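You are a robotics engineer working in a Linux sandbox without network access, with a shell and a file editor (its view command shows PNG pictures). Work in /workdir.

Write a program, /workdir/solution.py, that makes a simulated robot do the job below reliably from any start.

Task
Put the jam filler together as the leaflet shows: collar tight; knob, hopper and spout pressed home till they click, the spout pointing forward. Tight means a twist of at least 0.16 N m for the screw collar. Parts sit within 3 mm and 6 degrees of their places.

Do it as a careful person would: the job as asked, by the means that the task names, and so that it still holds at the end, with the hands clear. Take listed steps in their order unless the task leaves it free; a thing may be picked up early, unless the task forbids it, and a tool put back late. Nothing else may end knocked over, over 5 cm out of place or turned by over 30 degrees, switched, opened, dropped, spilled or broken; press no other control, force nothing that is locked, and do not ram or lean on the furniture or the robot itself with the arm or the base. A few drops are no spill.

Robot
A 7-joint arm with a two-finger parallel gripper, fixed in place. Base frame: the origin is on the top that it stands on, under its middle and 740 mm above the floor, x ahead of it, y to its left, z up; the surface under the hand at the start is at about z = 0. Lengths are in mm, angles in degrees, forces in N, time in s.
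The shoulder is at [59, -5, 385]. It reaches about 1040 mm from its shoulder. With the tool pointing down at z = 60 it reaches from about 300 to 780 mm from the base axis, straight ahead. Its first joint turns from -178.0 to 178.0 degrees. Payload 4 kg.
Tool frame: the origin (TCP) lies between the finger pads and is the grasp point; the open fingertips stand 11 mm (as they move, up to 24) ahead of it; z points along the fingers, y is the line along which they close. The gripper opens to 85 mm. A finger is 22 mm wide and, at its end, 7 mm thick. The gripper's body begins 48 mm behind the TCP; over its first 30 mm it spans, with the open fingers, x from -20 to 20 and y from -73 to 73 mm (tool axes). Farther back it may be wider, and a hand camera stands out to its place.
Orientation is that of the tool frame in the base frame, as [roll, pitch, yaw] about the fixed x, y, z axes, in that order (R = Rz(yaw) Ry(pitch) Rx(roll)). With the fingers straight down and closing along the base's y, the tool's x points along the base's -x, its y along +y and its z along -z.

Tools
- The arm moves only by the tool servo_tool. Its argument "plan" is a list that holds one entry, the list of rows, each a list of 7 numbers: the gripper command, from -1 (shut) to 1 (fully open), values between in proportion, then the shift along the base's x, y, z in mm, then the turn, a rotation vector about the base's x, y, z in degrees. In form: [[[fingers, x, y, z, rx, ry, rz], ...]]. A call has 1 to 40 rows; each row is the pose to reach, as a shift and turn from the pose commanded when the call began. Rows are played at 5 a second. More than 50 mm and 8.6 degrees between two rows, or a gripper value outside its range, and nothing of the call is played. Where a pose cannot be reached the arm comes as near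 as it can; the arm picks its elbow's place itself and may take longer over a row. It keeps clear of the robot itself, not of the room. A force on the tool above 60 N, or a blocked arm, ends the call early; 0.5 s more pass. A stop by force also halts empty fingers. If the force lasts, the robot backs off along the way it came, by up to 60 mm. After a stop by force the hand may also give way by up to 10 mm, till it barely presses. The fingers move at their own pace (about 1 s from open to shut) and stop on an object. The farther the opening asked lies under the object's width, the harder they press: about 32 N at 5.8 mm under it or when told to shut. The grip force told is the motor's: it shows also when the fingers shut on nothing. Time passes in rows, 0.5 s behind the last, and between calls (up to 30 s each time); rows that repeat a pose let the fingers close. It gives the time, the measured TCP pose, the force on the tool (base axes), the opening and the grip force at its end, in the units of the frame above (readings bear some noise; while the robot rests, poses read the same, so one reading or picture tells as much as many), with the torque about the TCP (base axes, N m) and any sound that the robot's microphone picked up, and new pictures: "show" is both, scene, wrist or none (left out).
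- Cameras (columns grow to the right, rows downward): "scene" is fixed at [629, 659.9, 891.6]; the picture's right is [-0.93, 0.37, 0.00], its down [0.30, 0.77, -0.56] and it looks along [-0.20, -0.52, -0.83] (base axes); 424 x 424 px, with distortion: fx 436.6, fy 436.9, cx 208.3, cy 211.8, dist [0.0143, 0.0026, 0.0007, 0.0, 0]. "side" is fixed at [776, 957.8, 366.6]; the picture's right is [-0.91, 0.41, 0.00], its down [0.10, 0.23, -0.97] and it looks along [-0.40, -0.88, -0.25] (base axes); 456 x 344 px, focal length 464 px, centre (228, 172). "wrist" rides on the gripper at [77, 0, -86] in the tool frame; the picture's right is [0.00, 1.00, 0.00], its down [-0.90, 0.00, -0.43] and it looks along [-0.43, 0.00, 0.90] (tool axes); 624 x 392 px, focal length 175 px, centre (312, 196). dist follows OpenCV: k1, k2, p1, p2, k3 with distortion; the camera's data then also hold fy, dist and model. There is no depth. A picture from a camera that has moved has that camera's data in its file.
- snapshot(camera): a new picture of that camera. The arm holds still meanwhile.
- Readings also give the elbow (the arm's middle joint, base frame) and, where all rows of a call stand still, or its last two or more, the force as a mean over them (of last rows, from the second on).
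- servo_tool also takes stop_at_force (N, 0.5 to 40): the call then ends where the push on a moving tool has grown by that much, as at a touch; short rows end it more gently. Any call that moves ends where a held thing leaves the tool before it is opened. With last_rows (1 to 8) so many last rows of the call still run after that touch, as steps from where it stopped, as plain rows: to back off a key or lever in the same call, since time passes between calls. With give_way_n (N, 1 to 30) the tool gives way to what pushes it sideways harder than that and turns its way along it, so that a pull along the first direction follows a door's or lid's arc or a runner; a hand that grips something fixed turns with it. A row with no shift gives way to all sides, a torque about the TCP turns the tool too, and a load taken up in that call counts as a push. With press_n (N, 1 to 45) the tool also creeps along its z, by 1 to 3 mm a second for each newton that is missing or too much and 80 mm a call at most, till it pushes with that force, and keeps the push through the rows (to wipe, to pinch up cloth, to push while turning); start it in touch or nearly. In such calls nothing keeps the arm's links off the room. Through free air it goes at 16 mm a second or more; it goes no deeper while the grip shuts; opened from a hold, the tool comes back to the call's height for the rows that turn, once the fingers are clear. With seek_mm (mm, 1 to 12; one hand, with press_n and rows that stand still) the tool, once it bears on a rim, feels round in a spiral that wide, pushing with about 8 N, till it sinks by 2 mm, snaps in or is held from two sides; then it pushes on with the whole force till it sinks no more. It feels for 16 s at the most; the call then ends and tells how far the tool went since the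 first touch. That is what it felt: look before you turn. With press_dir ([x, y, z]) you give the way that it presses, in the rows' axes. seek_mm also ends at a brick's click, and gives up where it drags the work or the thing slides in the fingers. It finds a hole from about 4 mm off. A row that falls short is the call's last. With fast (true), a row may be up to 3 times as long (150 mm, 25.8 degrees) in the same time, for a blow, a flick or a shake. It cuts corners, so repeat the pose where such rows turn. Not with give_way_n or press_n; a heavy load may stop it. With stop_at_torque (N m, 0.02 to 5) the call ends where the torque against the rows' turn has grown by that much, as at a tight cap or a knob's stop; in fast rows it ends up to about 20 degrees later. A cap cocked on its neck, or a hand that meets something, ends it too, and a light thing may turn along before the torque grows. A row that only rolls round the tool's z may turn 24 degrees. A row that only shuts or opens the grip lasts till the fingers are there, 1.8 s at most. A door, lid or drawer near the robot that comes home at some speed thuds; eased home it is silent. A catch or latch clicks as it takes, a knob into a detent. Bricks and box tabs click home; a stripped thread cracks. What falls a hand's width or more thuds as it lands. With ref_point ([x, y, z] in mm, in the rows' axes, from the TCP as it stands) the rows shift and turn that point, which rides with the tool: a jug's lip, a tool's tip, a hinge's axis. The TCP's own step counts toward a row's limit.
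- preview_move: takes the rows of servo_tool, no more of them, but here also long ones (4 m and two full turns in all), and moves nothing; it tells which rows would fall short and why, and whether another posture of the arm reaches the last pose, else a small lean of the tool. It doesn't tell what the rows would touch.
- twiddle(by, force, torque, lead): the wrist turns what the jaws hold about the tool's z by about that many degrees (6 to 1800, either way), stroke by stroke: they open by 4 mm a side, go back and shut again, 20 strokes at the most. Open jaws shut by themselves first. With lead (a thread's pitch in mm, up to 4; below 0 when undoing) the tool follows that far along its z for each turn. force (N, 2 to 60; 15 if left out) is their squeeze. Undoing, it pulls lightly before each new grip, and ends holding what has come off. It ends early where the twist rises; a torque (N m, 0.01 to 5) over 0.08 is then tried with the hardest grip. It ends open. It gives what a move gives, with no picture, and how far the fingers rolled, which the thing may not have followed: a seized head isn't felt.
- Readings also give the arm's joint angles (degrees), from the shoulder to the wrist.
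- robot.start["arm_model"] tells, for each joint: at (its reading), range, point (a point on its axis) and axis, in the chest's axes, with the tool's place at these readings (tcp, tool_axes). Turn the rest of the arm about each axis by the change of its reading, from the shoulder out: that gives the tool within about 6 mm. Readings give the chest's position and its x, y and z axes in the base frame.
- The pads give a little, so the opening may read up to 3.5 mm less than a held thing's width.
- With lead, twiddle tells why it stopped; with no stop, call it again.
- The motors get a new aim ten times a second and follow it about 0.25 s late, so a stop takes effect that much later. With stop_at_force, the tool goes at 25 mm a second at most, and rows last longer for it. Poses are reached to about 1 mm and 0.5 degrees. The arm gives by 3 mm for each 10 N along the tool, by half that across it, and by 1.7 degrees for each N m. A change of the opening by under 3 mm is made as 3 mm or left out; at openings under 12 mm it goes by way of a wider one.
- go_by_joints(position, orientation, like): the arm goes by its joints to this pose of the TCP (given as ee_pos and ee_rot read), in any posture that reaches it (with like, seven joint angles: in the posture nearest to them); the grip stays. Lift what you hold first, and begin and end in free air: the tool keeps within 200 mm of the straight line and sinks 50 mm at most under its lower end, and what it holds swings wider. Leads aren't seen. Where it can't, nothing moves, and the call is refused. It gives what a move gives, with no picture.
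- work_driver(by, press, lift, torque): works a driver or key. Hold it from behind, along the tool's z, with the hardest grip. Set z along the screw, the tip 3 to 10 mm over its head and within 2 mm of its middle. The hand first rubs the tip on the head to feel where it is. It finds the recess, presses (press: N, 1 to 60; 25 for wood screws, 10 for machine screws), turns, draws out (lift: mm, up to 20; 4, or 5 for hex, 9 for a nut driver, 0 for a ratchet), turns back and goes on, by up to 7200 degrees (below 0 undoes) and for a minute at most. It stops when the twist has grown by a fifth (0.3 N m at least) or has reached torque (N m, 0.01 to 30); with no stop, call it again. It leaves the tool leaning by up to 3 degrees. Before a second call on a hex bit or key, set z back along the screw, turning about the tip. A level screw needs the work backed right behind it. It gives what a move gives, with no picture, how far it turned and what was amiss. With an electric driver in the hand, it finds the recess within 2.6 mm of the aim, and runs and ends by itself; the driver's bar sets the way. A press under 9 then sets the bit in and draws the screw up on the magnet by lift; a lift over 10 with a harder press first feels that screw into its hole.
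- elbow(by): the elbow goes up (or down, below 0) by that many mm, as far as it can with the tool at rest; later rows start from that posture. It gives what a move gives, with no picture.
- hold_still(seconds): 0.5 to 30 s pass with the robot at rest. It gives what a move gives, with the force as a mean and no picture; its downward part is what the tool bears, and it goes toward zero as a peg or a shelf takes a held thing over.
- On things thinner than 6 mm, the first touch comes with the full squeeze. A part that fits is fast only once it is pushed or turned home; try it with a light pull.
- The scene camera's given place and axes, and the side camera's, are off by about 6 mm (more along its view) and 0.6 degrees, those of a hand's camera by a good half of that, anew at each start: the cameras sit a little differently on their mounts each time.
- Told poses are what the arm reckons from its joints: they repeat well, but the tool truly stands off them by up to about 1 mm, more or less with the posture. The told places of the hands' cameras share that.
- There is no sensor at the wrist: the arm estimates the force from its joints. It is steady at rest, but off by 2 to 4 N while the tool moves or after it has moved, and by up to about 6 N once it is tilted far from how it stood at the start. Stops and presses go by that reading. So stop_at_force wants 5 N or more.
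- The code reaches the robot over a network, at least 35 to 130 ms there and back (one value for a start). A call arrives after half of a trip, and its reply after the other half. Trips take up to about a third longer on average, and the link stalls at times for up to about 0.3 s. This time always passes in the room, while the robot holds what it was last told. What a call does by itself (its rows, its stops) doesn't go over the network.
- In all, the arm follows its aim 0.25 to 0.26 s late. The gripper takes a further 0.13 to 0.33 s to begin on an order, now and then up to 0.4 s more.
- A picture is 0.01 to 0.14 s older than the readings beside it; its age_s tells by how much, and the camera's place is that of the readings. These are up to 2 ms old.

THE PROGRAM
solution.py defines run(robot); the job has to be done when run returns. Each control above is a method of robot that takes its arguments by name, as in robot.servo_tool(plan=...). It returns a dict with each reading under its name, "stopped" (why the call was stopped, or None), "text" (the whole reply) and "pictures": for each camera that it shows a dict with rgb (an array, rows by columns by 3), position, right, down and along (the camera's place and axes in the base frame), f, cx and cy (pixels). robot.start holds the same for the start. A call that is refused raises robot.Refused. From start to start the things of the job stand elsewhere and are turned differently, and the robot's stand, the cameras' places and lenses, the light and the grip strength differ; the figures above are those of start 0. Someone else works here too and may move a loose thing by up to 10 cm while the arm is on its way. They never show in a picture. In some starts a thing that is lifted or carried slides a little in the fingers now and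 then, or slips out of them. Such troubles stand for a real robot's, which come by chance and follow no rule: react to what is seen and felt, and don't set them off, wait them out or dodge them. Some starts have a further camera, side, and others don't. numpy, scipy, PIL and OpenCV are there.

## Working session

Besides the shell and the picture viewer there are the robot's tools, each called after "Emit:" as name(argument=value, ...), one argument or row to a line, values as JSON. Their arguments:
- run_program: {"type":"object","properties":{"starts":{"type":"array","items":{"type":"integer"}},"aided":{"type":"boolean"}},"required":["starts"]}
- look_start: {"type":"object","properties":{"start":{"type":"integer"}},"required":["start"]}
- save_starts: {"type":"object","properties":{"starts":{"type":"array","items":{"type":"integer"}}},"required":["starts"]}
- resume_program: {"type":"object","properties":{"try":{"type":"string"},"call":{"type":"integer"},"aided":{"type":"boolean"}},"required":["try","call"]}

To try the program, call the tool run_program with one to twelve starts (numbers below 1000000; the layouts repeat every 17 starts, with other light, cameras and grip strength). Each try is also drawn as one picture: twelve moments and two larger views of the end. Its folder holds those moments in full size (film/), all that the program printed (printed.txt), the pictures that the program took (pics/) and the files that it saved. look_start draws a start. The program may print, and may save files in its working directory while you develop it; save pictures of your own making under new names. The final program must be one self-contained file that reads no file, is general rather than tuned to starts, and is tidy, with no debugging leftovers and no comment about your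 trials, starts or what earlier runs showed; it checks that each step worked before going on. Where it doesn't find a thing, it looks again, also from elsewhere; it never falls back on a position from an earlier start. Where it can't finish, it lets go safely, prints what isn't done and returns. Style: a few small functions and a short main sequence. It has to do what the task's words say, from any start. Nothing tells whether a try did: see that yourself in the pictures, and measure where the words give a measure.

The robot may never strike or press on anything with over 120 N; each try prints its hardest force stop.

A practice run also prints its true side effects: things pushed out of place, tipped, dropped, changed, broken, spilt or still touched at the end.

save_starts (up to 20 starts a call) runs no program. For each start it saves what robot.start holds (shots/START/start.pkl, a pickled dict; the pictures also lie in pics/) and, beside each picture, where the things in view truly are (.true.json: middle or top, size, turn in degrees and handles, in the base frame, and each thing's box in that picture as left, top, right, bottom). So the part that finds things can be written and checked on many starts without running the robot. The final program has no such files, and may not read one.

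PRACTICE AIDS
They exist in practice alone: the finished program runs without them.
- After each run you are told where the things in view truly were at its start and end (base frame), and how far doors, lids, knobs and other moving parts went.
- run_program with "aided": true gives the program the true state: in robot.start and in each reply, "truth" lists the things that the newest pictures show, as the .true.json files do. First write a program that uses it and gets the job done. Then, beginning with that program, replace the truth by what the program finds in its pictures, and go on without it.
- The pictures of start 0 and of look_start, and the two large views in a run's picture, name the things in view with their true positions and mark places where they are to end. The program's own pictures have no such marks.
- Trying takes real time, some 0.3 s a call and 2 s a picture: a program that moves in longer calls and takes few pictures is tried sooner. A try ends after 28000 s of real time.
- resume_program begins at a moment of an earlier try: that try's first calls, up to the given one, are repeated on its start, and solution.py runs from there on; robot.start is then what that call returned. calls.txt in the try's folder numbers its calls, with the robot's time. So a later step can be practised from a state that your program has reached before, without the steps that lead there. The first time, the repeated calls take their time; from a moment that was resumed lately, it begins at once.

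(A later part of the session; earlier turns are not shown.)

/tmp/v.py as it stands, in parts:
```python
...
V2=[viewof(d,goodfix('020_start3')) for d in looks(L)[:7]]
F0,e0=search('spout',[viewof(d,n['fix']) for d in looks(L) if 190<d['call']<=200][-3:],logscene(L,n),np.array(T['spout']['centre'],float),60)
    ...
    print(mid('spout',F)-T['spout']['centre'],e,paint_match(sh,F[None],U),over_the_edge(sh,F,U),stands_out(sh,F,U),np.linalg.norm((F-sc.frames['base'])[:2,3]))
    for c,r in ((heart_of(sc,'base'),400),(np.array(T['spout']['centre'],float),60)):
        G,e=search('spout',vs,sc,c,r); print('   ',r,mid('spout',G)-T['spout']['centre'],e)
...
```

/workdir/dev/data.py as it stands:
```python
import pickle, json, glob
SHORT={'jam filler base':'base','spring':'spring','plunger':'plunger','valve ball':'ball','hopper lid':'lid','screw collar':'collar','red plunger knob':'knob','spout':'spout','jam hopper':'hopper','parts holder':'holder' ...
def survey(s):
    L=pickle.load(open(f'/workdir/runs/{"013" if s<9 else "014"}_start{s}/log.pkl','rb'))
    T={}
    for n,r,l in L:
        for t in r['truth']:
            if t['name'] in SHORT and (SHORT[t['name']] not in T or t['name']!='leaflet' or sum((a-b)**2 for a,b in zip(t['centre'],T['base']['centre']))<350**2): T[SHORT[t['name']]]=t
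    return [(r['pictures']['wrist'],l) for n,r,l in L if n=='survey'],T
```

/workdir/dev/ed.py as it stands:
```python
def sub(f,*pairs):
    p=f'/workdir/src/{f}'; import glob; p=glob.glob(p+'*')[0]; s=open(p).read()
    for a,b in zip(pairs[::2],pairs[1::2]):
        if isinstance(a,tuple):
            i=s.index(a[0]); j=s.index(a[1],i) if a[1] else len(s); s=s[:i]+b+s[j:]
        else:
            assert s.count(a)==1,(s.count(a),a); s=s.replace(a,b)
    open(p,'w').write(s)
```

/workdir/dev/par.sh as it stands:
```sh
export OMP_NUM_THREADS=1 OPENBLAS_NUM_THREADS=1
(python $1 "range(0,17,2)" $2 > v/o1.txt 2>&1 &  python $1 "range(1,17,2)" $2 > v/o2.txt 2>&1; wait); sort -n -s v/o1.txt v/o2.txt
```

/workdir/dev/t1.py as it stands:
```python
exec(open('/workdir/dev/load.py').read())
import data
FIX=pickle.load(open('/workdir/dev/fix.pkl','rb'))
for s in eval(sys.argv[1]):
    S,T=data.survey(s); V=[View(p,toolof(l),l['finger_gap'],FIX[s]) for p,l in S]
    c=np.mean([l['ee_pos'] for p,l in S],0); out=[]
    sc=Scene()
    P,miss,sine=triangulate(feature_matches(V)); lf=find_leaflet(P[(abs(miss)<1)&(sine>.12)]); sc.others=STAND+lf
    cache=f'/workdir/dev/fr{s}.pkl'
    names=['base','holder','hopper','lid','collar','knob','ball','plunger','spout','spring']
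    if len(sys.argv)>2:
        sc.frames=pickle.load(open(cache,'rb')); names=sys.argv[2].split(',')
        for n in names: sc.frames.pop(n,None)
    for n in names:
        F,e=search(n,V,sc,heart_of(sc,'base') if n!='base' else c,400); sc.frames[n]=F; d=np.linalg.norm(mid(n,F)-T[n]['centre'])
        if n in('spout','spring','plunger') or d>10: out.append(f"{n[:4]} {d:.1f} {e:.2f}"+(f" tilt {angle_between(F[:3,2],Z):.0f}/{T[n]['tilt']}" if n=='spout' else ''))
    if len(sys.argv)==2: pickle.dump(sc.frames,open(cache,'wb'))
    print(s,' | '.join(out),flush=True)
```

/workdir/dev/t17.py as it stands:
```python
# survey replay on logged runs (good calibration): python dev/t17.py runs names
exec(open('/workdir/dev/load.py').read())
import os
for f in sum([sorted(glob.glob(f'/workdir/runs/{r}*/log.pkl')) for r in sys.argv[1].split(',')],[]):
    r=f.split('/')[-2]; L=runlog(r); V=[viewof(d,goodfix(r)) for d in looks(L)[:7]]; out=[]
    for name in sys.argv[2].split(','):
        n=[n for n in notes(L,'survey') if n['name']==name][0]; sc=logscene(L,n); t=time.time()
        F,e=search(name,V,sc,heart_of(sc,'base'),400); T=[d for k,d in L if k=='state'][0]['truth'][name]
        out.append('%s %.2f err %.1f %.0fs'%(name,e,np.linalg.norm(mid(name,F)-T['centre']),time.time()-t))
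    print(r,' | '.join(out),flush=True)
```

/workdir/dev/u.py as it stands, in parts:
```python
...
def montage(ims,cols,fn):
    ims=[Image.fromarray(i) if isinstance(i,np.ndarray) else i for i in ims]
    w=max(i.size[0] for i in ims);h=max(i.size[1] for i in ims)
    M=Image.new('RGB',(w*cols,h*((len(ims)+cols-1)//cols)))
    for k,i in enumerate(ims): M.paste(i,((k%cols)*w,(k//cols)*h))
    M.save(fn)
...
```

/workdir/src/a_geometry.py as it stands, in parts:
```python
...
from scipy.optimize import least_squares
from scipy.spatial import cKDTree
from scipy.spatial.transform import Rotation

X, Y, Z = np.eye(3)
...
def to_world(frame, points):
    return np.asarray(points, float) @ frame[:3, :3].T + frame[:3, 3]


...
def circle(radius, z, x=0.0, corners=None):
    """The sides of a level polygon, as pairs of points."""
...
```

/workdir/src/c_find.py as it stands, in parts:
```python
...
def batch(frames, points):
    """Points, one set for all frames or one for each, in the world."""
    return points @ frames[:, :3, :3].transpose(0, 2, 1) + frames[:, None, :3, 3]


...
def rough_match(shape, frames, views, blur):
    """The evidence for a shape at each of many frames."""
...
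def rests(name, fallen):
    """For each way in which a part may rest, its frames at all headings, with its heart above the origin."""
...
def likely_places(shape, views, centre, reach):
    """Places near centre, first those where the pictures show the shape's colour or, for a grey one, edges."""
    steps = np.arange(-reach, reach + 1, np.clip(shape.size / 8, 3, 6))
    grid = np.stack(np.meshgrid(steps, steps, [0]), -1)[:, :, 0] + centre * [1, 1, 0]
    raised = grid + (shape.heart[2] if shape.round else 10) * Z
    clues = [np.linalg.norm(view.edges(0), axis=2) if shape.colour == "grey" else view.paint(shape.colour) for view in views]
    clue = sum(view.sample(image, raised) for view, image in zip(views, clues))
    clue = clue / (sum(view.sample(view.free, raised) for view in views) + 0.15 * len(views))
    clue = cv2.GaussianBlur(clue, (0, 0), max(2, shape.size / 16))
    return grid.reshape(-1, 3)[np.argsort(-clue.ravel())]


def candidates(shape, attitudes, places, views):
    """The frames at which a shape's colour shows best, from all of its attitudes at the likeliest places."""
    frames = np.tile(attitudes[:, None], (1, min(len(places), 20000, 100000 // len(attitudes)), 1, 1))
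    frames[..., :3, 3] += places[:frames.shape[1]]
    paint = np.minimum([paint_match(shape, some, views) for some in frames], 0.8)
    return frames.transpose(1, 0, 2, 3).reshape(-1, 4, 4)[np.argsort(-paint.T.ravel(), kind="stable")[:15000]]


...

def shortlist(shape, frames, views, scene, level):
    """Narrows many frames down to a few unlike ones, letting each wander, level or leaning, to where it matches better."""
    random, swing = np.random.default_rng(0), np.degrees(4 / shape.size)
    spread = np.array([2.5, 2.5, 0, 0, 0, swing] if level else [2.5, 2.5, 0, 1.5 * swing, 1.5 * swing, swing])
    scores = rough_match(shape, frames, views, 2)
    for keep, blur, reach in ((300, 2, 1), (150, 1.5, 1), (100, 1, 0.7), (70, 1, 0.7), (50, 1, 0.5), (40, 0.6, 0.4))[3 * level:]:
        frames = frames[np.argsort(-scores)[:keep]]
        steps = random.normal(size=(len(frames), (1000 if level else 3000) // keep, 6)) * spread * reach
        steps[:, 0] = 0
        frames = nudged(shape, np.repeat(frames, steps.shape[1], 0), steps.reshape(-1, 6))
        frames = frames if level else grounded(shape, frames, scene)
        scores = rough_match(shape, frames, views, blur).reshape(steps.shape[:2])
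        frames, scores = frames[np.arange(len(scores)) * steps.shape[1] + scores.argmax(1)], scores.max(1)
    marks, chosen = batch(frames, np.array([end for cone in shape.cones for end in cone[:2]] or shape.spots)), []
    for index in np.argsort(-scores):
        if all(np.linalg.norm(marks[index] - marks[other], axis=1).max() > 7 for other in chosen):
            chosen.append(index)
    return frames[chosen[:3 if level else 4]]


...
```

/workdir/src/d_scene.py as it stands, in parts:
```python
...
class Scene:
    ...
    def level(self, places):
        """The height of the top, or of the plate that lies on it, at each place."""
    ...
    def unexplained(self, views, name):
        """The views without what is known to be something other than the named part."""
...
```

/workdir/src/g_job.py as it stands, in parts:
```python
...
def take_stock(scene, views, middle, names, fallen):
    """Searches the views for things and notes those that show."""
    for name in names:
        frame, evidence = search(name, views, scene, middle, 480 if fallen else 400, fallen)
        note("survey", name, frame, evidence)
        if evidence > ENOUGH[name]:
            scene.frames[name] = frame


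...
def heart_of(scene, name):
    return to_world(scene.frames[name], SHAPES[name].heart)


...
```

View /workdir/v/a.png

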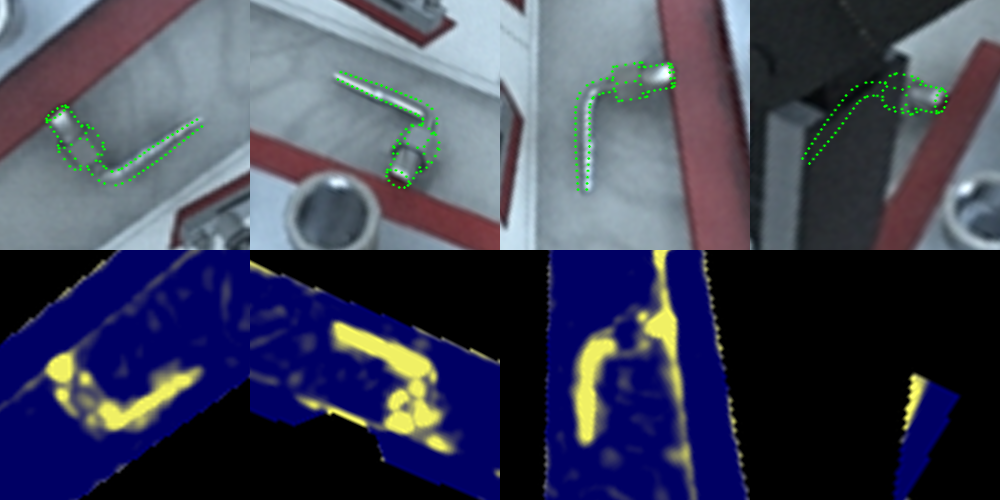

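```bash
cd /workdir; cat >> /tmp/v.py <<'E'
ims=[]
for vs in (V,V2):
    U=sc.unexplained(vs,'spout'); c0=heart_of(sc,'base'); places=likely_places(sh,U,c0,400); h=to_world(F0,sh.heart)
    print('rank',np.nonzero(np.linalg.norm((places-h)[:,:2],axis=1)<8)[0][:3],len(places))
    im=np.zeros((400,400,3),np.uint8); px=lambda p:((p[...,:2]-c0[:2])/2+200).astype(int).clip(0,399)
    for p in px(places[:3333]): cv2.circle(im,tuple(map(int,p)),1,(90,90,90),-1)
    places+=np.outer(sc.level(places),Z); ends=np.array([[0,0,0],[0,0,50],[0,-64,54.]])
    for att in rests('spout',False):
        C=candidates(sh,att,places,U); d=np.linalg.norm((batch(C,ends)-to_world(F0,ends))[...,:2],axis=2).max(1); s=rough_match(sh,C,U,2); o=np.argsort(-s)
        print(d.min().round(1),'best rank of near ones',np.nonzero(d[o]<12)[0][:3],s[o][[0,300]],s[d<12].max() if (d<12).any() else 0)
        for p in px(batch(C[o[:300]],sh.heart[None])[:,0]): cv2.circle(im,tuple(map(int,p)),1,(255,0,0),-1)
    cv2.circle(im,tuple(map(int,px(h))),6,(0,255,0),1); ims.append(im)
montage(ims,2,'v/a.png')
E
sed -i 's/    for c,r in ((heart_of/    for c,r in () and ((heart_of/' /tmp/v.py; python /tmp/v.py
```

```text
[-1.61  2.89 -0.1 ] 0.19257597340353444 [0.64] 1 1.1560107988176929 64.79478605649692
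[-1.27  1.94 -1.58] 0.19547393213463107 [0.63] 1 1.2 65.7005481342911
rank [2 6 8] 17956
40.6 best rank of near ones [] [0.09 0.03] 0
5.1 best rank of near ones [25 31 44] [0.09 0.03] 0.0600017880052669
36.6 best rank of near ones [] [0.06 0.02] 0
16.4 best rank of near ones [] [0.04 0.02] 0
rank [312 334 339] 17956
41.9 best rank of near ones [] [0.1  0.03] 0
5.1 best rank of near ones [38 55 97] [0.1  0.03] 0.06316965207564466
38.3 best rank of near ones [] [0.05 0.02] 0
16.4 best rank of near ones [] [0.06 0.02] 0
```

View /workdir/v/a.png

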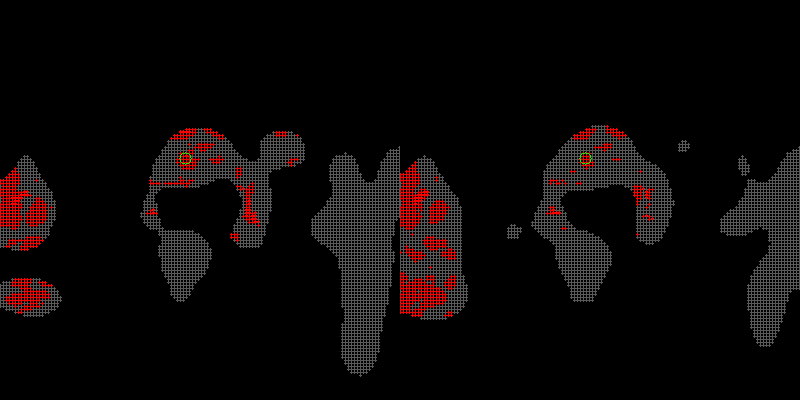

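```bash
cd /workdir; cat > /tmp/e1.py <<'E'
exec(open('/workdir/dev/ed.py').read())
sub('a_','from scipy.spatial import cKDTree\n','from scipy.spatial import cKDTree\nfrom scipy.spatial.distance import cdist\n')
sub('c_','''    return grid.reshape(-1, 3)[np.argsort(-clue.ravel())]
''','''    places = grid.reshape(-1, 3)[np.argsort(-clue.ravel())]
    return places[np.linalg.norm((places - centre)[:, :2], axis=1) < reach + 6]
''','def shortlist(','''def best_few(frames, scores, keep):
    """The frames with the best scores, but not all from one place."""
    order = np.argsort(-scores)[:6 * keep]
    crowd = np.tril(cdist(frames[order, :2, 3], frames[order, :2, 3]) < 80, -1).sum(1)
    return frames[order[np.argsort(-scores[order] / (1 + 2 * crowd / keep))[:keep]]]


def shortlist(''','        frames = frames[np.argsort(-scores)[:keep]]\n','        frames = best_few(frames, scores, keep)\n',
'    return frames[chosen[:3 if level else 4]]','    return best_few(frames[chosen], scores[chosen], 3 if level else 4)')
sub('g_','480 if fallen else 400','520 if fallen or name == "base" else 370')
E
python /tmp/e1.py; sed -i "s/if n!='base' else c,400)/if n!='base' else c,370 if n!='base' else 520)/" dev/t1.py; sed -i "s/heart_of(sc,'base'),400)/heart_of(sc,'base'),370)/" dev/t17.py; sh dev/par.sh dev/t1.py; python dev/t17.py 020,022 spout
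```

```text
0 plun 2.6 0.29 | spou 2.8 0.19 tilt 77/81 | spri 2.8 0.13
1 plun 2.2 0.30 | spou 16.1 0.11 tilt 84/90 | spri 1.5 0.13
2 plun 0.4 0.30 | spou 1.4 0.20 tilt 88/90 | spri 2.2 0.18
3 plun 2.0 0.30 | spou 3.5 0.14 tilt 105/109 | spri 1.7 0.15
4 plun 1.5 0.28 | spou 3.9 0.17 tilt 77/90 | spri 1.7 0.12
5 plun 1.0 0.29 | spou 3.4 0.22 tilt 88/90 | spri 2.1 0.22
6 plun 1.4 0.29 | spou 2.6 0.17 tilt 85/90 | spri 1.4 0.12
7 plun 2.2 0.26 | spou 2.3 0.22 tilt 87/90 | spri 2.2 0.21
8 plun 1.5 0.26 | spou 2.7 0.13 tilt 87/90 | spri 1.2 0.14
9 plun 2.0 0.27 | spou 3.1 0.19 tilt 91/96 | spri 1.4 0.18
10 plun 1.0 0.32 | spou 2.9 0.18 tilt 83/90 | spri 1.3 0.14
11 plun 1.0 0.27 | spou 2.7 0.21 tilt 84/90 | spri 0.8 0.16
12 plun 1.8 0.31 | spou 6.4 0.22 tilt 69/81 | spri 2.1 0.19
13 plun 1.4 0.26 | spou 4.2 0.07 tilt 90/90 | spri 1.5 0.15
14 plun 1.7 0.27 | spou 4.2 0.19 tilt 101/105 | spri 2.4 0.15
15 plun 3.2 0.30 | spou 10.0 0.05 tilt 93/98 | spri 2.5 0.12
16 plun 2.1 0.26 | spou 1.0 0.14 tilt 84/90 | spri 4.3 0.14
020_start0 spout 0.22 err 3.5 21s
020_start1 spout 0.28 err 4.5 21s
020_start3 spout 0.15 err 2.6 19s
020_start4 spout 0.20 err 4.1 20s
022_start13 spout 0.10 err 2.9 19s
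022_start7 spout 0.23 err 1.5 20s
```

```bash
cd /workdir && cat build.sh && wc -l src/*.py && ls runs | tail -20
```

```text
# usage: sh build.sh final | sh build.sh dev [RESUME tuple] [UNTIL]
cd /workdir
if [ "$1" = final ]; then cat src/*.py | grep -v '^ *note(' > solution.py
else (cat src/*.py; cat dev/hook.py; echo "RESUME=${2:-None}"; echo "UNTIL=${3:-None}"; echo "DEV_TRIES=${4:-2}"; echo "OFFSET=${5:-0}"; echo "DROP=${6:-()}") > solution.py; fi
python -c "import ast;ast.parse(open('solution.py').read())" && wc -l solution.py
  267 src/a_geometry.py
  114 src/b_vision.py
  206 src/c_find.py
   71 src/d_scene.py
  135 src/e_arm.py
  104 src/f_plan.py
  529 src/g_job.py
 1426 total
014_start16
014_start9
015_start2
016_start10
016_start2
017_start2
018_start2
019_start2
020_start0
020_start1
020_start3
020_start4
021_start0
021_start12
021_start13
021_start5
021_start7
021_start9
022_start13
022_start7
```

```bash
cd /workdir && cat src/g_job.py
```

```text
# ---------------------------------------------------------------- looking

# The least evidence for a thing, in the order in which they are searched for.
ENOUGH = {"base": 0.15, "holder": 0.15, "hopper": 0.2, "lid": 0.22, "collar": 0.18, "knob": 0.22, "ball": 0.15, "plunger": 0.15,
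          "spout": 0.05, "spring": 0.05}


def likely_middles(picture):
    """Places on the top round which the fixed camera sees most red and blue, the best first."""
    view, steps = View(picture), np.arange(-900, 901, 6)
    grid = np.stack(np.meshgrid(steps, steps, [10]), -1)[:, :, 0] + SHOULDER * X
    radius = np.linalg.norm((grid - SHOULDER)[..., :2], axis=2)
    weight = cv2.GaussianBlur(view.sample(view.paint("red") + view.paint("blue"), grid) * (radius < 900), (0, 0), 20)
    while True:
        middle = grid.reshape(-1, 3)[(weight * (radius > 250)).argmax()]
        weight[np.linalg.norm(grid - middle, axis=2) < 250] = 0
        yield middle


def overview(arm, scene, middle, spread):
    """Pictures from high up, from a ring round a place."""
    ring = [(-1, -0.8, -110), (0, -1.2, -75), (0.9, -0.6, -35), (0.1, 0, 0), (0.9, 0.6, 35), (0, 1.2, 75), (-1, 0.8, 110)]
    views = []
    for out, aside, twist in ring[::-1] if arm.roll > 0 else ring:
        axes = hand_axes(bearing(middle - SHOULDER) + twist)
        place = middle + turn(bearing(middle - SHOULDER) * Z) @ [out * spread, aside * spread, 0] - axes @ CAMERA
        c = polar(pose(place, axes), twist)
        arm.travel(from_polar(np.r_[np.clip(c[0], 280, 670), c[1], 310, c[3:]]), scene)
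        views.append(arm.look())
    return views


def take_stock(scene, views, middle, names, fallen):
    """Searches the views for things and notes those that show."""
    for name in names:
        frame, evidence = search(name, views, scene, middle, 520 if fallen or name == "base" else 370, fallen)
        note("survey", name, frame, evidence)
        if evidence > ENOUGH[name]:
            scene.frames[name] = frame


def recalibrate(arm, views):
    """Corrects the hand camera's place by the views. Returns the spots that show in two of them."""
    pairs = feature_matches(views)
    arm.fix = arm.fix + calibrate(pairs)
    for view in views:
        view.correct(arm.fix)
    points, miss, sine = triangulate(pairs)
    return points[(abs(miss) < 1) & (sine > 0.12)]


def survey(arm, scene, name):
    """Finds the base, the parts and what else stands about."""
    arm.grip(85)
    for middle in islice(likely_middles(arm.robot.start["pictures"]["scene"]), 4):
        views = overview(arm, scene, middle, 150)
        scene.others = STAND + find_leaflet(recalibrate(arm, views))
        scene.views, scene.clutter = views, cKDTree(np.r_[find_clutter(views, middle), scene.clutter.data])
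        take_stock(scene, views, middle, [name], False)
        if name in scene.frames:
            take_stock(scene, views, heart_of(scene, name), [other for other in ENOUGH if other != name], False)
            close = look_at(arm, scene, to_world(scene.frames[name], [0, -70, 20]), (0, 35, 35, 35))
            scene.others = STAND + find_leaflet(recalibrate(arm, views + close))
            return refit_base(arm, scene, close)
    raise Trouble("the filler's base wasn't found")


def look_at(arm, scene, point, slants):
    views = []
    for slant in slants:
        arm.travel(viewpoint(scene, arm, point, slant, views), scene)
        views.append(arm.look())
    return views


def heart_of(scene, name):
    return to_world(scene.frames[name], SHAPES[name].heart)


def fit_anyhow(scene, name, frame, views):
    """Fits a part that may lean on something."""
    shape = SHAPES[name]
    frame, evidence = fit(shape, frame, views, 1.5 * freedom_of(shape, frame, False), scene.things([name]), 0.002)
    return frame, evidence * likeness(shape, frame, views, scene)


def look_closely(arm, scene, name):
    """Looks for a part where it was last seen, then round about. Tells whether it is about where it was."""
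    place = heart_of(scene, name)
    views = look_at(arm, scene, place, (0, 40, 40) if name == "spout" else (0, 40))
    frame, evidence = search(name, views, scene, place, 60 if name == "spout" else 20, True)
    note("close", name, frame, evidence)
    if evidence < ENOUGH[name] + 0.06:
        frame, evidence = max((frame, evidence), search(name, views, scene, place, 180, True), key=itemgetter(1))
        note("wider", name, frame, evidence)
    if evidence < ENOUGH[name]:
        frame, evidence = max((fit_anyhow(scene, name, start, views) for start in (frame, scene.frames[name])), key=itemgetter(1))
        note("wider", name, frame, evidence, text="anyhow")
    if evidence < ENOUGH[name]:
        del scene.frames[name]
        return False
    scene.frames[name] = frame
    return np.linalg.norm(heart_of(scene, name) - place) < 25


def locate(arm, scene, name):
    """Finds a loose part from close by, looking over the whole place again where it isn't near."""
    for spread in (150, 220, 80, 260, 120):
        if name not in scene.frames:
            middle = to_world(scene.frames["base"], -60 * Y)
            take_stock(scene, overview(arm, scene, middle, spread), middle, [name], True)
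        if name in scene.frames and look_closely(arm, scene, name):
            return
    raise Trouble(f"the {name} wasn't found")


def covers_of(arm, scene, name):
    """What may hide a thing from the camera."""
    return scene.things([name, arm.held]) + ([(SHAPES[arm.held], arm.tool @ arm.hold)] if arm.held else [])


def refit_base(arm, scene, views):
    """Takes the base's place, and with it that of the parts on it, from new views. Returns the change."""
    old, usual = scene.frames["base"], steps_of([X, Y, 0.7 * Z], [0.3 * Z])
    frame, evidence = refit(SHAPES["base"], old, views, usual, steps_of([4 * X, 4 * Y], [2 * Z]), covers_of(arm, scene, "base"))
    note("refit", "base", frame, evidence)
    if evidence < 0.25:
        frame, evidence = max((frame, evidence), search("base", views, scene, old[:3, 3], 150), key=itemgetter(1))
        note("wider", "base", frame, evidence)
    if evidence < ENOUGH["base"]:
        raise Trouble("the base isn't in sight")
    change = frame @ np.linalg.inv(old)
    for name in ["base", *scene.fitted]:
        scene.frames[name] = change @ scene.frames[name]
    return change


def refit_rod(arm, scene, views):
    """Takes the place of the plunger, which has some play in the barrel, from new views."""
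    scene.frames["plunger"], evidence = fit(SHAPES["plunger"], scene.frames["plunger"], views, steps_of([0.7 * X, 0.7 * Y]),
                                            covers_of(arm, scene, "plunger"), 0.01)
    note("refit", "plunger", scene.frames["plunger"], evidence)


def refit_held(arm, view):
    """Takes from a view how the held part sits. One view tells no depth, so a slide is taken to have gone down."""
    x, y, z = arm.tool[:3, :3].T
    frame = arm.tool @ arm.hold
    swing, wide = (3 * frame[:3, 2], 16 * frame[:3, 2]) if arm.held == "spout" else (0.5 * y, 1.5 * y)
    frame, evidence = refit(SHAPES[arm.held], frame, [view], steps_of([0.7 * x, 0.4 * y, 0.4 * z], [swing]),
                            steps_of([0.5 * x, 0.4 * y, 4 * np.cross(y, np.cross(y, Z))], [wide]))
    note("held", arm.held, frame, evidence, arm.tool @ arm.hold, text=arm.gap)
    arm.hold = np.linalg.inv(arm.tool) @ frame


# ---------------------------------------------------------------- handling

# In the base's frame, whose front faces -y: a part's x, the heights of its foot where it meets its seat,
# where it may be let go and where it ends, and the step in which it is tried round about when it bears on the rim.
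Seat = namedtuple("Seat", "x mouth free end step")
SEATS = {"spring": Seat(24, 105, 91, 45, 2.5), "plunger": Seat(24, 105, 81, 81, 2), "collar": Seat(24, 152, 99, 93.5, 1.5),
         "knob": Seat(24, 165, 153, 153, 1.5), "spout": Seat(72, 60, 49, 44, 1.5), "ball": Seat(-56, 66, 62, 26, 3),
         "hopper": Seat(-56, 60, 45, 45, 1.8), "lid": Seat(-56, 145, 138, 138, 2.2)}
ON_ROD = ("collar", "knob")
THREAD = 12  # how much higher the collar may rest while it is loose

# The tries in steps toward the camera and across, with a new look before each round.
PROBES = [[(0, 0)] + [(radius * np.cos(angle), radius * np.sin(angle)) for radius in radii for angle in np.radians(angles)]
          for radii, angles in (([1], (0, 180, 60, -120, -60, 120)), ([1.9], (0, 180, 30, -150, -30, 150, 60, -120, -60, 120, 90, -90)))]


def seat_frame(scene, name, height, spin=0):
    return scene.frames["base"] @ pose((SEATS[name].x, 0, height), turn(spin * Z))


def spin_of(scene, frame):
    """How far a part is turned from the base, by the way round that keeps the spout's nozzle off the barrel."""
    return wrap(bearing(frame[:3, 0]) - bearing(scene.frames["base"][:3, 0]) - 90) + 90


def seats(scene, name):
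    """The frames in which a part may be let go in its seat, and their costs. The spout's nozzle has to stay off the barrel."""
    spins = np.arange(-45, 196, 15) if name == "spout" else np.arange(0, 360, 15)
    return (np.array([seat_frame(scene, name, SEATS[name].free, spin) for spin in spins]),
            (name == "spout") * ((spins != 0) * 3 + abs(spins) / 60))


def pick(arm, scene, name, grasp):
    """Takes a part, after a last look from right above it, and lifts it clear."""
    shape, frame = SHAPES[name], scene.frames[name]
    tool = frame @ grasp.tool
    lowest = to_world(tool, np.concatenate(finger_links(grasp.width))[:, :])[:, 2].min()
    above = (to_world(frame, shape.skin)[:, 2].max() - lowest + 18) * Z
    arm.grip(grasp.width + OPEN_BY)
    arm.travel(moved(tool, above), scene)
    view = arm.look()
    seen, evidence = fit(shape, frame, [view], freedom_of(shape, frame, True) / 2, covers_of(arm, scene, name))
    note("hover", name, seen, evidence, frame)
    if evidence < 0.1 or np.linalg.norm(to_world(seen, shape.heart) - heart_of(scene, name)) > 5:
        raise Trouble(f"the {name} isn't where it was")
    if arm.line(moved(tool, 8 * Z), stop_at_force=10) or arm.line(tool, 4, stop_at_force=10):
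        raise Trouble(f"the fingers met something on the way to the {name}")
    arm.settle(tool)
    arm.grip(0)
    if abs(arm.gap - grasp.width) > 4:
        raise Trouble(f"the fingers closed to {arm.gap} mm on the {name}")
    hold = np.linalg.inv(arm.tool) @ frame
    arm.held, arm.hold, arm.taken_from = name, moved(hold, Y * (np.linalg.inv(grasp.tool)[1, 3] - hold[1, 3])), frame
    arm.clicked = False
    if arm.line(moved(arm.tool, 12 * Z), 4, stop_at_force=12):
        let_go(arm, scene)
        raise Trouble(f"the {name} is stuck")
    arm.line(moved(arm.tool, 20 * Z), 10)


def let_go(arm, scene):
    """Opens the fingers a little and draws them back clear of the part."""
    name, arm.held = arm.held, None
    scene.frames[name] = arm.tool @ arm.hold
    arm.grip(arm.gap + RELEASE_BY)
    arm.line(arm.tool @ pose(-40 * Z), 10)


def seat_tool(arm, scene, name):
    """The easiest tool pose for letting go of the part in its seat, the way that it sits in the fingers."""
    frames, costs = seats(scene, name)
    tools = frames @ np.linalg.inv(arm.hold)
    costs = (costs + np.minimum(strain(scene, tools, arm.gap, arm.gap + RELEASE_BY, name), 60) + 100 * (posture(tools)[1] < 0)
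             + np.linalg.norm(rotation_vector(tools[:, :3, :3] @ arm.tool[:3, :3].T), axis=1) / 60)
    return tools[costs.argmin()]


def aim(arm, scene, name):
    """Brings the held part right over its seat. Returns the tool's pose for letting it go."""
    depth = SEATS[name].mouth - SEATS[name].free
    arm.travel(moved(seat_tool(arm, scene, name), (depth + 55) * Z), scene)
    for height in (14, 3):
        view = arm.look()
        refit_held(arm, view)
        refit_base(arm, scene, [view])
        tool = seat_tool(arm, scene, name)
        if name in ON_ROD:
            refit_rod(arm, scene, [view])
            tool = moved(tool, (to_world(scene.frames["plunger"], 84 * Z) - to_world(tool @ arm.hold, 0 * Z)) * [1, 1, 0])
        above = moved(tool, (depth + height) * Z)
        near = np.linalg.norm((tool - arm.tool)[:2, 3]) < 10 and np.abs(tool - arm.tool)[:3, :3].max() < 0.35
        arm.line(above) if near else arm.travel(above, scene)
    return tool


def lower(arm, name, tool):
    """Lowers the held part into its seat, or lifts it again if it bears on the rim. Tells whether it went in."""
    seat = SEATS[name]
    depth, last = seat.mouth - seat.free, max(seat.end - seat.free, -4) - 1.5
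    arm.settle(moved(tool, (depth + 3) * Z))
    heights = [*np.arange(depth + 1, max(depth - 9, last), -2), *np.arange(depth - 11, last, -4), last, last]
    arm.follow([moved(tool, height * Z) for height in heights], stop_at_force=7)
    note("lower", name, arm.tool @ arm.hold, arm.tool[2, 3] - tool[2, 3], text=f"{bool(arm.reply['stopped'])} {(arm.tool - tool)[:2, 3].round(1)} {arm.reply['ft_force']}")
    if arm.tool[2, 3] - tool[2, 3] <= min(7, depth / 2):
        return True
    arm.line(moved(arm.tool, (tool[2, 3] + depth + 4 - arm.tool[2, 3]) * Z))
    return False


def insert(arm, scene, name):
    """Gets the held part into its seat."""
    for probes in PROBES:
        tool = aim(arm, scene, name)
        aside = unit(np.array([np.cross(tool[:3, 1], -Z), tool[:3, 1] * [1, 1, 0]])) * SEATS[name].step
        if any(lower(arm, name, moved(tool, probe @ aside)) for probe in np.array(probes)):
            return
    raise Trouble(f"the {name} doesn't go in")


def check_seat(arm, scene, name):
    """Looks whether a part sits in its seat, and notes how. One that is sunk in its seat shows only from above."""
    shape, seat, sunk = SHAPES[name], SEATS[name], name in ("spring", "ball")
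    scene.frames[name] = seat_frame(scene, name, seat.end)
    scene.fitted.add(name)
    views = look_at(arm, scene, to_world(scene.frames[name], shape.skin[:, 2].max() * Z), (0,) if sunk else (55, 0))
    refit_base(arm, scene, views)
    frames = np.array([seat_frame(scene, name, seat.end + rise, spin) for rise in range(THREAD + 1 if name == "collar" else 1)
                       for spin in range(0, 360, 360 if shape.round else 3)])
    expected = frames[rough_match(shape, frames, views, 1).argmax()]
    steps = steps_of([X, Y, Z / 2 if sunk else 3 * Z], [] if shape.round else [2 * X, 2 * Y, 3 * Z])
    frame, evidence = fit(shape, expected, views, steps, covers_of(arm, scene, name), 0.005)
    coloured = shape.colour == "steel" or paint_match(shape, frame[None], views)[0] > 0.3
    note("seated", name, frame, evidence, expected, text=f"paint {paint_match(shape, frame[None], views)[0]:.2f}")
    scene.frames[name] = frame
    if not coloured or evidence < 0.13 or (not sunk and np.linalg.norm((frame - expected)[:3, 3]) > 3):
        scene.fitted.remove(name)
        raise Trouble(f"the {name} doesn't sit in its place")


def free_spot(scene, name):
    """A bare, roomy place on the top, within easy reach and near the base."""
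    steps = np.arange(-350, 351, 10)
    grid = np.stack(np.meshgrid(steps, steps, [0]), -1)[:, :, 0] + scene.frames["base"][:3, 3]
    bare = np.max([view.sample(view.paint("pale"), grid) for view in scene.views], 0) > 0.5
    room = np.minimum(cv2.distanceTransform(np.pad(bare, 1).astype(np.uint8), cv2.DIST_L2, 3)[1:-1, 1:-1] * 10 - 30,
                      scene.clearance(grid + 12 * Z, [name], 120))
    reach = np.linalg.norm((grid - SHOULDER)[..., :2], axis=2)
    return grid.reshape(-1, 3)[(room - np.maximum(abs(reach - 480) - 100, 0) / 2).argmax()]


def lay_down(arm, scene, frame):
    """Sets the held part down on the top."""
    tool = frame @ np.linalg.inv(arm.hold)
    arm.travel(moved(tool, 30 * Z), scene)
    arm.line(moved(tool, -1 * Z), 3, stop_at_force=7)
    let_go(arm, scene)


def aside_plan(scene, name):
    """How to lay a part down anew so that it can be taken to its seat, or None. The spout may be let go just above the top."""
    shape, spot, goals, costs = SHAPES[name], free_spot(scene, name), [], []
    ways = list(product(range(0, 360, 15), [0]) if shape.round else product((-12, 0, 12), range(0, 21, 4)))
    for frame in [moved(frame, spot) for way in rests(name, True) for frame in way[::2] if abs(frame[2, 1]) < 0.5]:
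        onward = best_plan(scene, name, frame, *seats(scene, name))
        for spin, rise in ways if onward else ():
            goal = moved(frame @ pose(axes=turn(spin * Z)), rise * Z)
            if to_world(goal, shape.skin)[:, 2].min() > -1.5:
                goals.append(goal)
                costs.append(onward.cost + rise / 2 + (not shape.round) * abs(spin) / 6)
    return best_plan(scene, name, scene.frames[name], np.array(goals), np.array(costs)) if goals else None


def set_aside(arm, scene, name, plan):
    if not plan:
        raise Trouble(f"the {name} can't be grasped where it lies")
    note("aside", name, plan.goal, plan.cost, text=f"width {plan.grasp.width} rank {plan.grasp.cost} z {to_world(plan.goal, SHAPES[name].skin)[:, 2].min():.1f}")
    pick(arm, scene, name, plan.grasp)
    lay_down(arm, scene, plan.goal)


def part_in_the_way(scene, name):
    """The loose part without which there would be most ways to grasp another."""
    def ways_without(other):
        emptier = copy(scene)
        emptier.frames = {key: frame for key, frame in scene.frames.items() if key != other}
        return len(picks(emptier, name, scene.frames[name]))

    best = max([None, *(set(SEATS) & set(scene.frames) - scene.fitted - {name})], key=ways_without)
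    if not best:
        raise Trouble(f"the {name} can't be grasped where it lies")
    return best


def make_ready(arm, scene, name):
    """Finds a part and the plan to take it to its seat, laying it down anew or making room for the hand where needed."""
    for _ in range(4):
        locate(arm, scene, name)
        direct = best_plan(scene, name, scene.frames[name], *seats(scene, name))
        detour = None if direct and direct.cost < 25 else aside_plan(scene, name)
        if direct and (not detour or direct.cost < detour.cost + 5):
            return direct
        if detour:
            set_aside(arm, scene, name, detour)
        else:
            other = part_in_the_way(scene, name)
            locate(arm, scene, other)
            set_aside(arm, scene, other, aside_plan(scene, other))
    raise Trouble(f"the {name} doesn't come to lie so that it can be put in")


def back_off(arm, scene):
    """Puts back what is held and takes the open hand up."""
    if arm.held:
        arm.line(moved(arm.tool, 30 * Z))
        lay_down(arm, scene, arm.taken_from)
    arm.grip(arm.gap + RELEASE_BY)
    arm.line(arm.tool @ pose(-np.clip(230 - arm.tool[2, 3], 10, 70) * Z))


def upright_hand(scene, name, point, width, opening, headings, tilts=(0,)):
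    """The easiest tool pose with the fingers down and their tips at a point."""
    axes = [hand_axes(bearing(scene.frames["base"][:3, 0]) + heading, tilt) for heading in headings for tilt in tilts]
    tools = np.array([pose(point - fingertip(width) * a[:, 2], a) for a in axes])
    costs = strain(scene, tools, width, opening, name) + abs(posture(tools)[0]) / 100
    if costs.min() == np.inf:
        raise Trouble(f"the {name} can't be reached")
    return tools[costs.argmin()]


def approach(arm, scene, tool, opening, height):
    """Comes down to a pose at the filler after a last look at the base. Returns that pose, corrected."""
    arm.grip(opening)
    arm.travel(moved(tool, height * Z), scene)
    corrected = refit_base(arm, scene, [arm.look()]) @ tool
    if np.linalg.norm((corrected - tool)[:3, 3]) > 4:
        raise Trouble("the base has moved")
    if arm.line(corrected, 6, stop_at_force=10):
        raise Trouble("the fingers met something on their way down")
    arm.settle(corrected)
    return corrected


# ---------------------------------------------------------------- the steps

def put(arm, scene, name):
    """Puts a loose part into its seat. One that slips out right above its seat may have fallen into it."""
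    try:
        plan = make_ready(arm, scene, name)
        note("plan", name, plan.goal, plan.cost, text=f"tilt {angle_between((plan.goal @ plan.grasp.tool)[:3, 2], -Z):.0f} width {plan.grasp.width} rank {plan.grasp.cost}")
        pick(arm, scene, name, plan.grasp)
        insert(arm, scene, name)
        let_go(arm, scene)
    except Lost:
        if np.linalg.norm((arm.tool @ arm.hold - seat_frame(scene, name, 0))[:2, 3]) > 25:
            del scene.frames[name]
            raise
        back_off(arm, scene)
    check_seat(arm, scene, name)


def screw(arm, scene, name, way):
    """Turns the collar down (way 1) till the twist stops it twice running, or back up (way -1). Tells whether it stopped."""
    tool = upright_hand(scene, name, seat_frame(scene, name, SEATS[name].end + 10)[:3, 3], 49, 63, range(0, 360, 15))
    tool, stops = approach(arm, scene, tool, 63, 70), 0
    for _ in range(8 if way > 0 else 1):
        reply = arm.note(arm.robot.twiddle(by=600 * way, force=30, torque=0.3 if way > 0 else 0.6, lead=3 * way))
        note("twiddle", name, arm.tool, arm.tool[2, 3], text=reply["text"][reply["text"].find("fingers rolled"):])
        stops = stops + 1 if "twist" in (reply["stopped"] or "") else 0
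        arm.grip(63)
        if stops == 2:
            break
        arm.line(tool)
    arm.line(moved(arm.tool, 75 * Z))
    return stops == 2


def tighten(arm, scene, name):
    """Screws the collar tight. Undoes it if it binds before it is down."""
    stopped = screw(arm, scene, name, 1)
    check_seat(arm, scene, name)
    down = to_local(seat_frame(scene, name, SEATS[name].end), scene.frames[name][:3, 3])[2] < 3
    if not down:
        screw(arm, scene, name, -1)
    if not (stopped and down):
        raise Trouble("the collar isn't tight")


def turn_nozzle(arm, scene, name, spin):
    """Takes the loose spout by its nozzle and turns it forward, as far as one grip reaches."""
    arc = np.array([seat_frame(scene, name, SEATS[name].end, s) for s in np.linspace(spin, 0, int(abs(spin) / 5) + 2)])
    options = [grasp for radius in (32, 45) for grasp in pinches(np.array([0, -radius, 52]), X, 8, 6, 0) if grasp.tool[2, 2] < -0.8]
    costs = np.array([strain(scene, arc @ grasp.tool, 8, 22, name) for grasp in options])
    reached = (np.cumsum(costs, 1) < np.inf).sum(1)
    best = min(range(len(options)), key=lambda i: (-reached[i], costs[i, :reached[i]].sum()))
    if reached[best] < 2:
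        raise Trouble("the spout's nozzle can't be reached")
    note("turn", name, arc[0], spin, text=f"{reached[best]} of {len(arc)}")
    tools = arc[:reached[best]] @ options[best].tool
    tools = approach(arm, scene, tools[0], 22, 30) @ np.linalg.inv(tools[0]) @ tools
    arm.grip(0)
    arm.follow([*tools, tools[-1]])
    arm.settle(tools[-1])
    arm.grip(22)
    arm.line(arm.tool @ pose(-30 * Z), 10)


def point_forward(arm, scene, name):
    """Turns the spout till it is seen to point forward."""
    for _ in range(4):
        spin = spin_of(scene, scene.frames[name])
        if abs(spin) < 2.5 or arm.clicked:
            return
        turn_nozzle(arm, scene, name, spin)
        check_seat(arm, scene, name)
    raise Trouble("the spout doesn't point forward")


def press_home(arm, scene, name):
    """Presses the knob on its top, the spout on its bend or the hopper on its floor with shut fingers till it clicks."""
    if not arm.clicked:
        spot, height = {"knob": ((0, 0, 28), 20), "spout": ((0, -5, 58), 20), "hopper": ((0, 0, 42.5), 75)}[name]
        tool = upright_hand(scene, name, to_world(seat_frame(scene, name, SEATS[name].end), spot), 0, 0,
                            range(0, 360, 180 if name == "spout" else 15), (0, -5, 5))
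        tool = approach(arm, scene, moved(tool, 8 * Z), 0, height)
        arm.line(moved(tool, -12 * Z), 2, stop_at_force=7)
        upright = 2.5 * scene.frames["base"][:3, 1] * (name == "spout")  # the loose spout sags toward its nozzle
        for force in (24, 32):
            if not arm.clicked:
                arm.follow([moved(arm.tool, share * upright) for share in np.linspace(0, 1, 8)], press_n=force, press_dir=[0, 0, -1])
                note("push", name, arm.tool, force, text=f"{arm.clicked} {arm.reply['ft_force']}")
        arm.line(moved(tool, height * Z))
    check_seat(arm, scene, name)
    if not arm.clicked:
        raise Trouble(f"the {name} didn't click")


FINISHING = {"collar": [tighten], "knob": [press_home], "spout": [point_forward, press_home], "hopper": [press_home]}
TRIES = 6


def install(arm, scene, name):
    if name not in scene.fitted:
        put(arm, scene, name)
    for finish in FINISHING.get(name, []):
        finish(arm, scene, name)


def persist(step, arm, scene, name):
    """Does a step, backing off and trying again after trouble. Tells whether it worked."""
    for _ in range(TRIES):
        try:
            step(arm, scene, name)
            return True
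        except (Trouble, arm.robot.Refused) as trouble:
            print(f"{name}: {trouble}")
        for _ in range(2):
            with suppress(Trouble, arm.robot.Refused):
                back_off(arm, scene)
                break
    return False


STEPS = [(survey, "base")] + [(install, name) for name in SEATS]


def run(robot):
    arm, scene = Arm(robot), Scene()
    for index, (step, name) in enumerate(STEPS):
        if not persist(step, arm, scene, name):
            print("Not done:", ", ".join(f"{step.__name__} {name}" for step, name in STEPS[index:]))
            return
    print("The jam filler is put together.")
```

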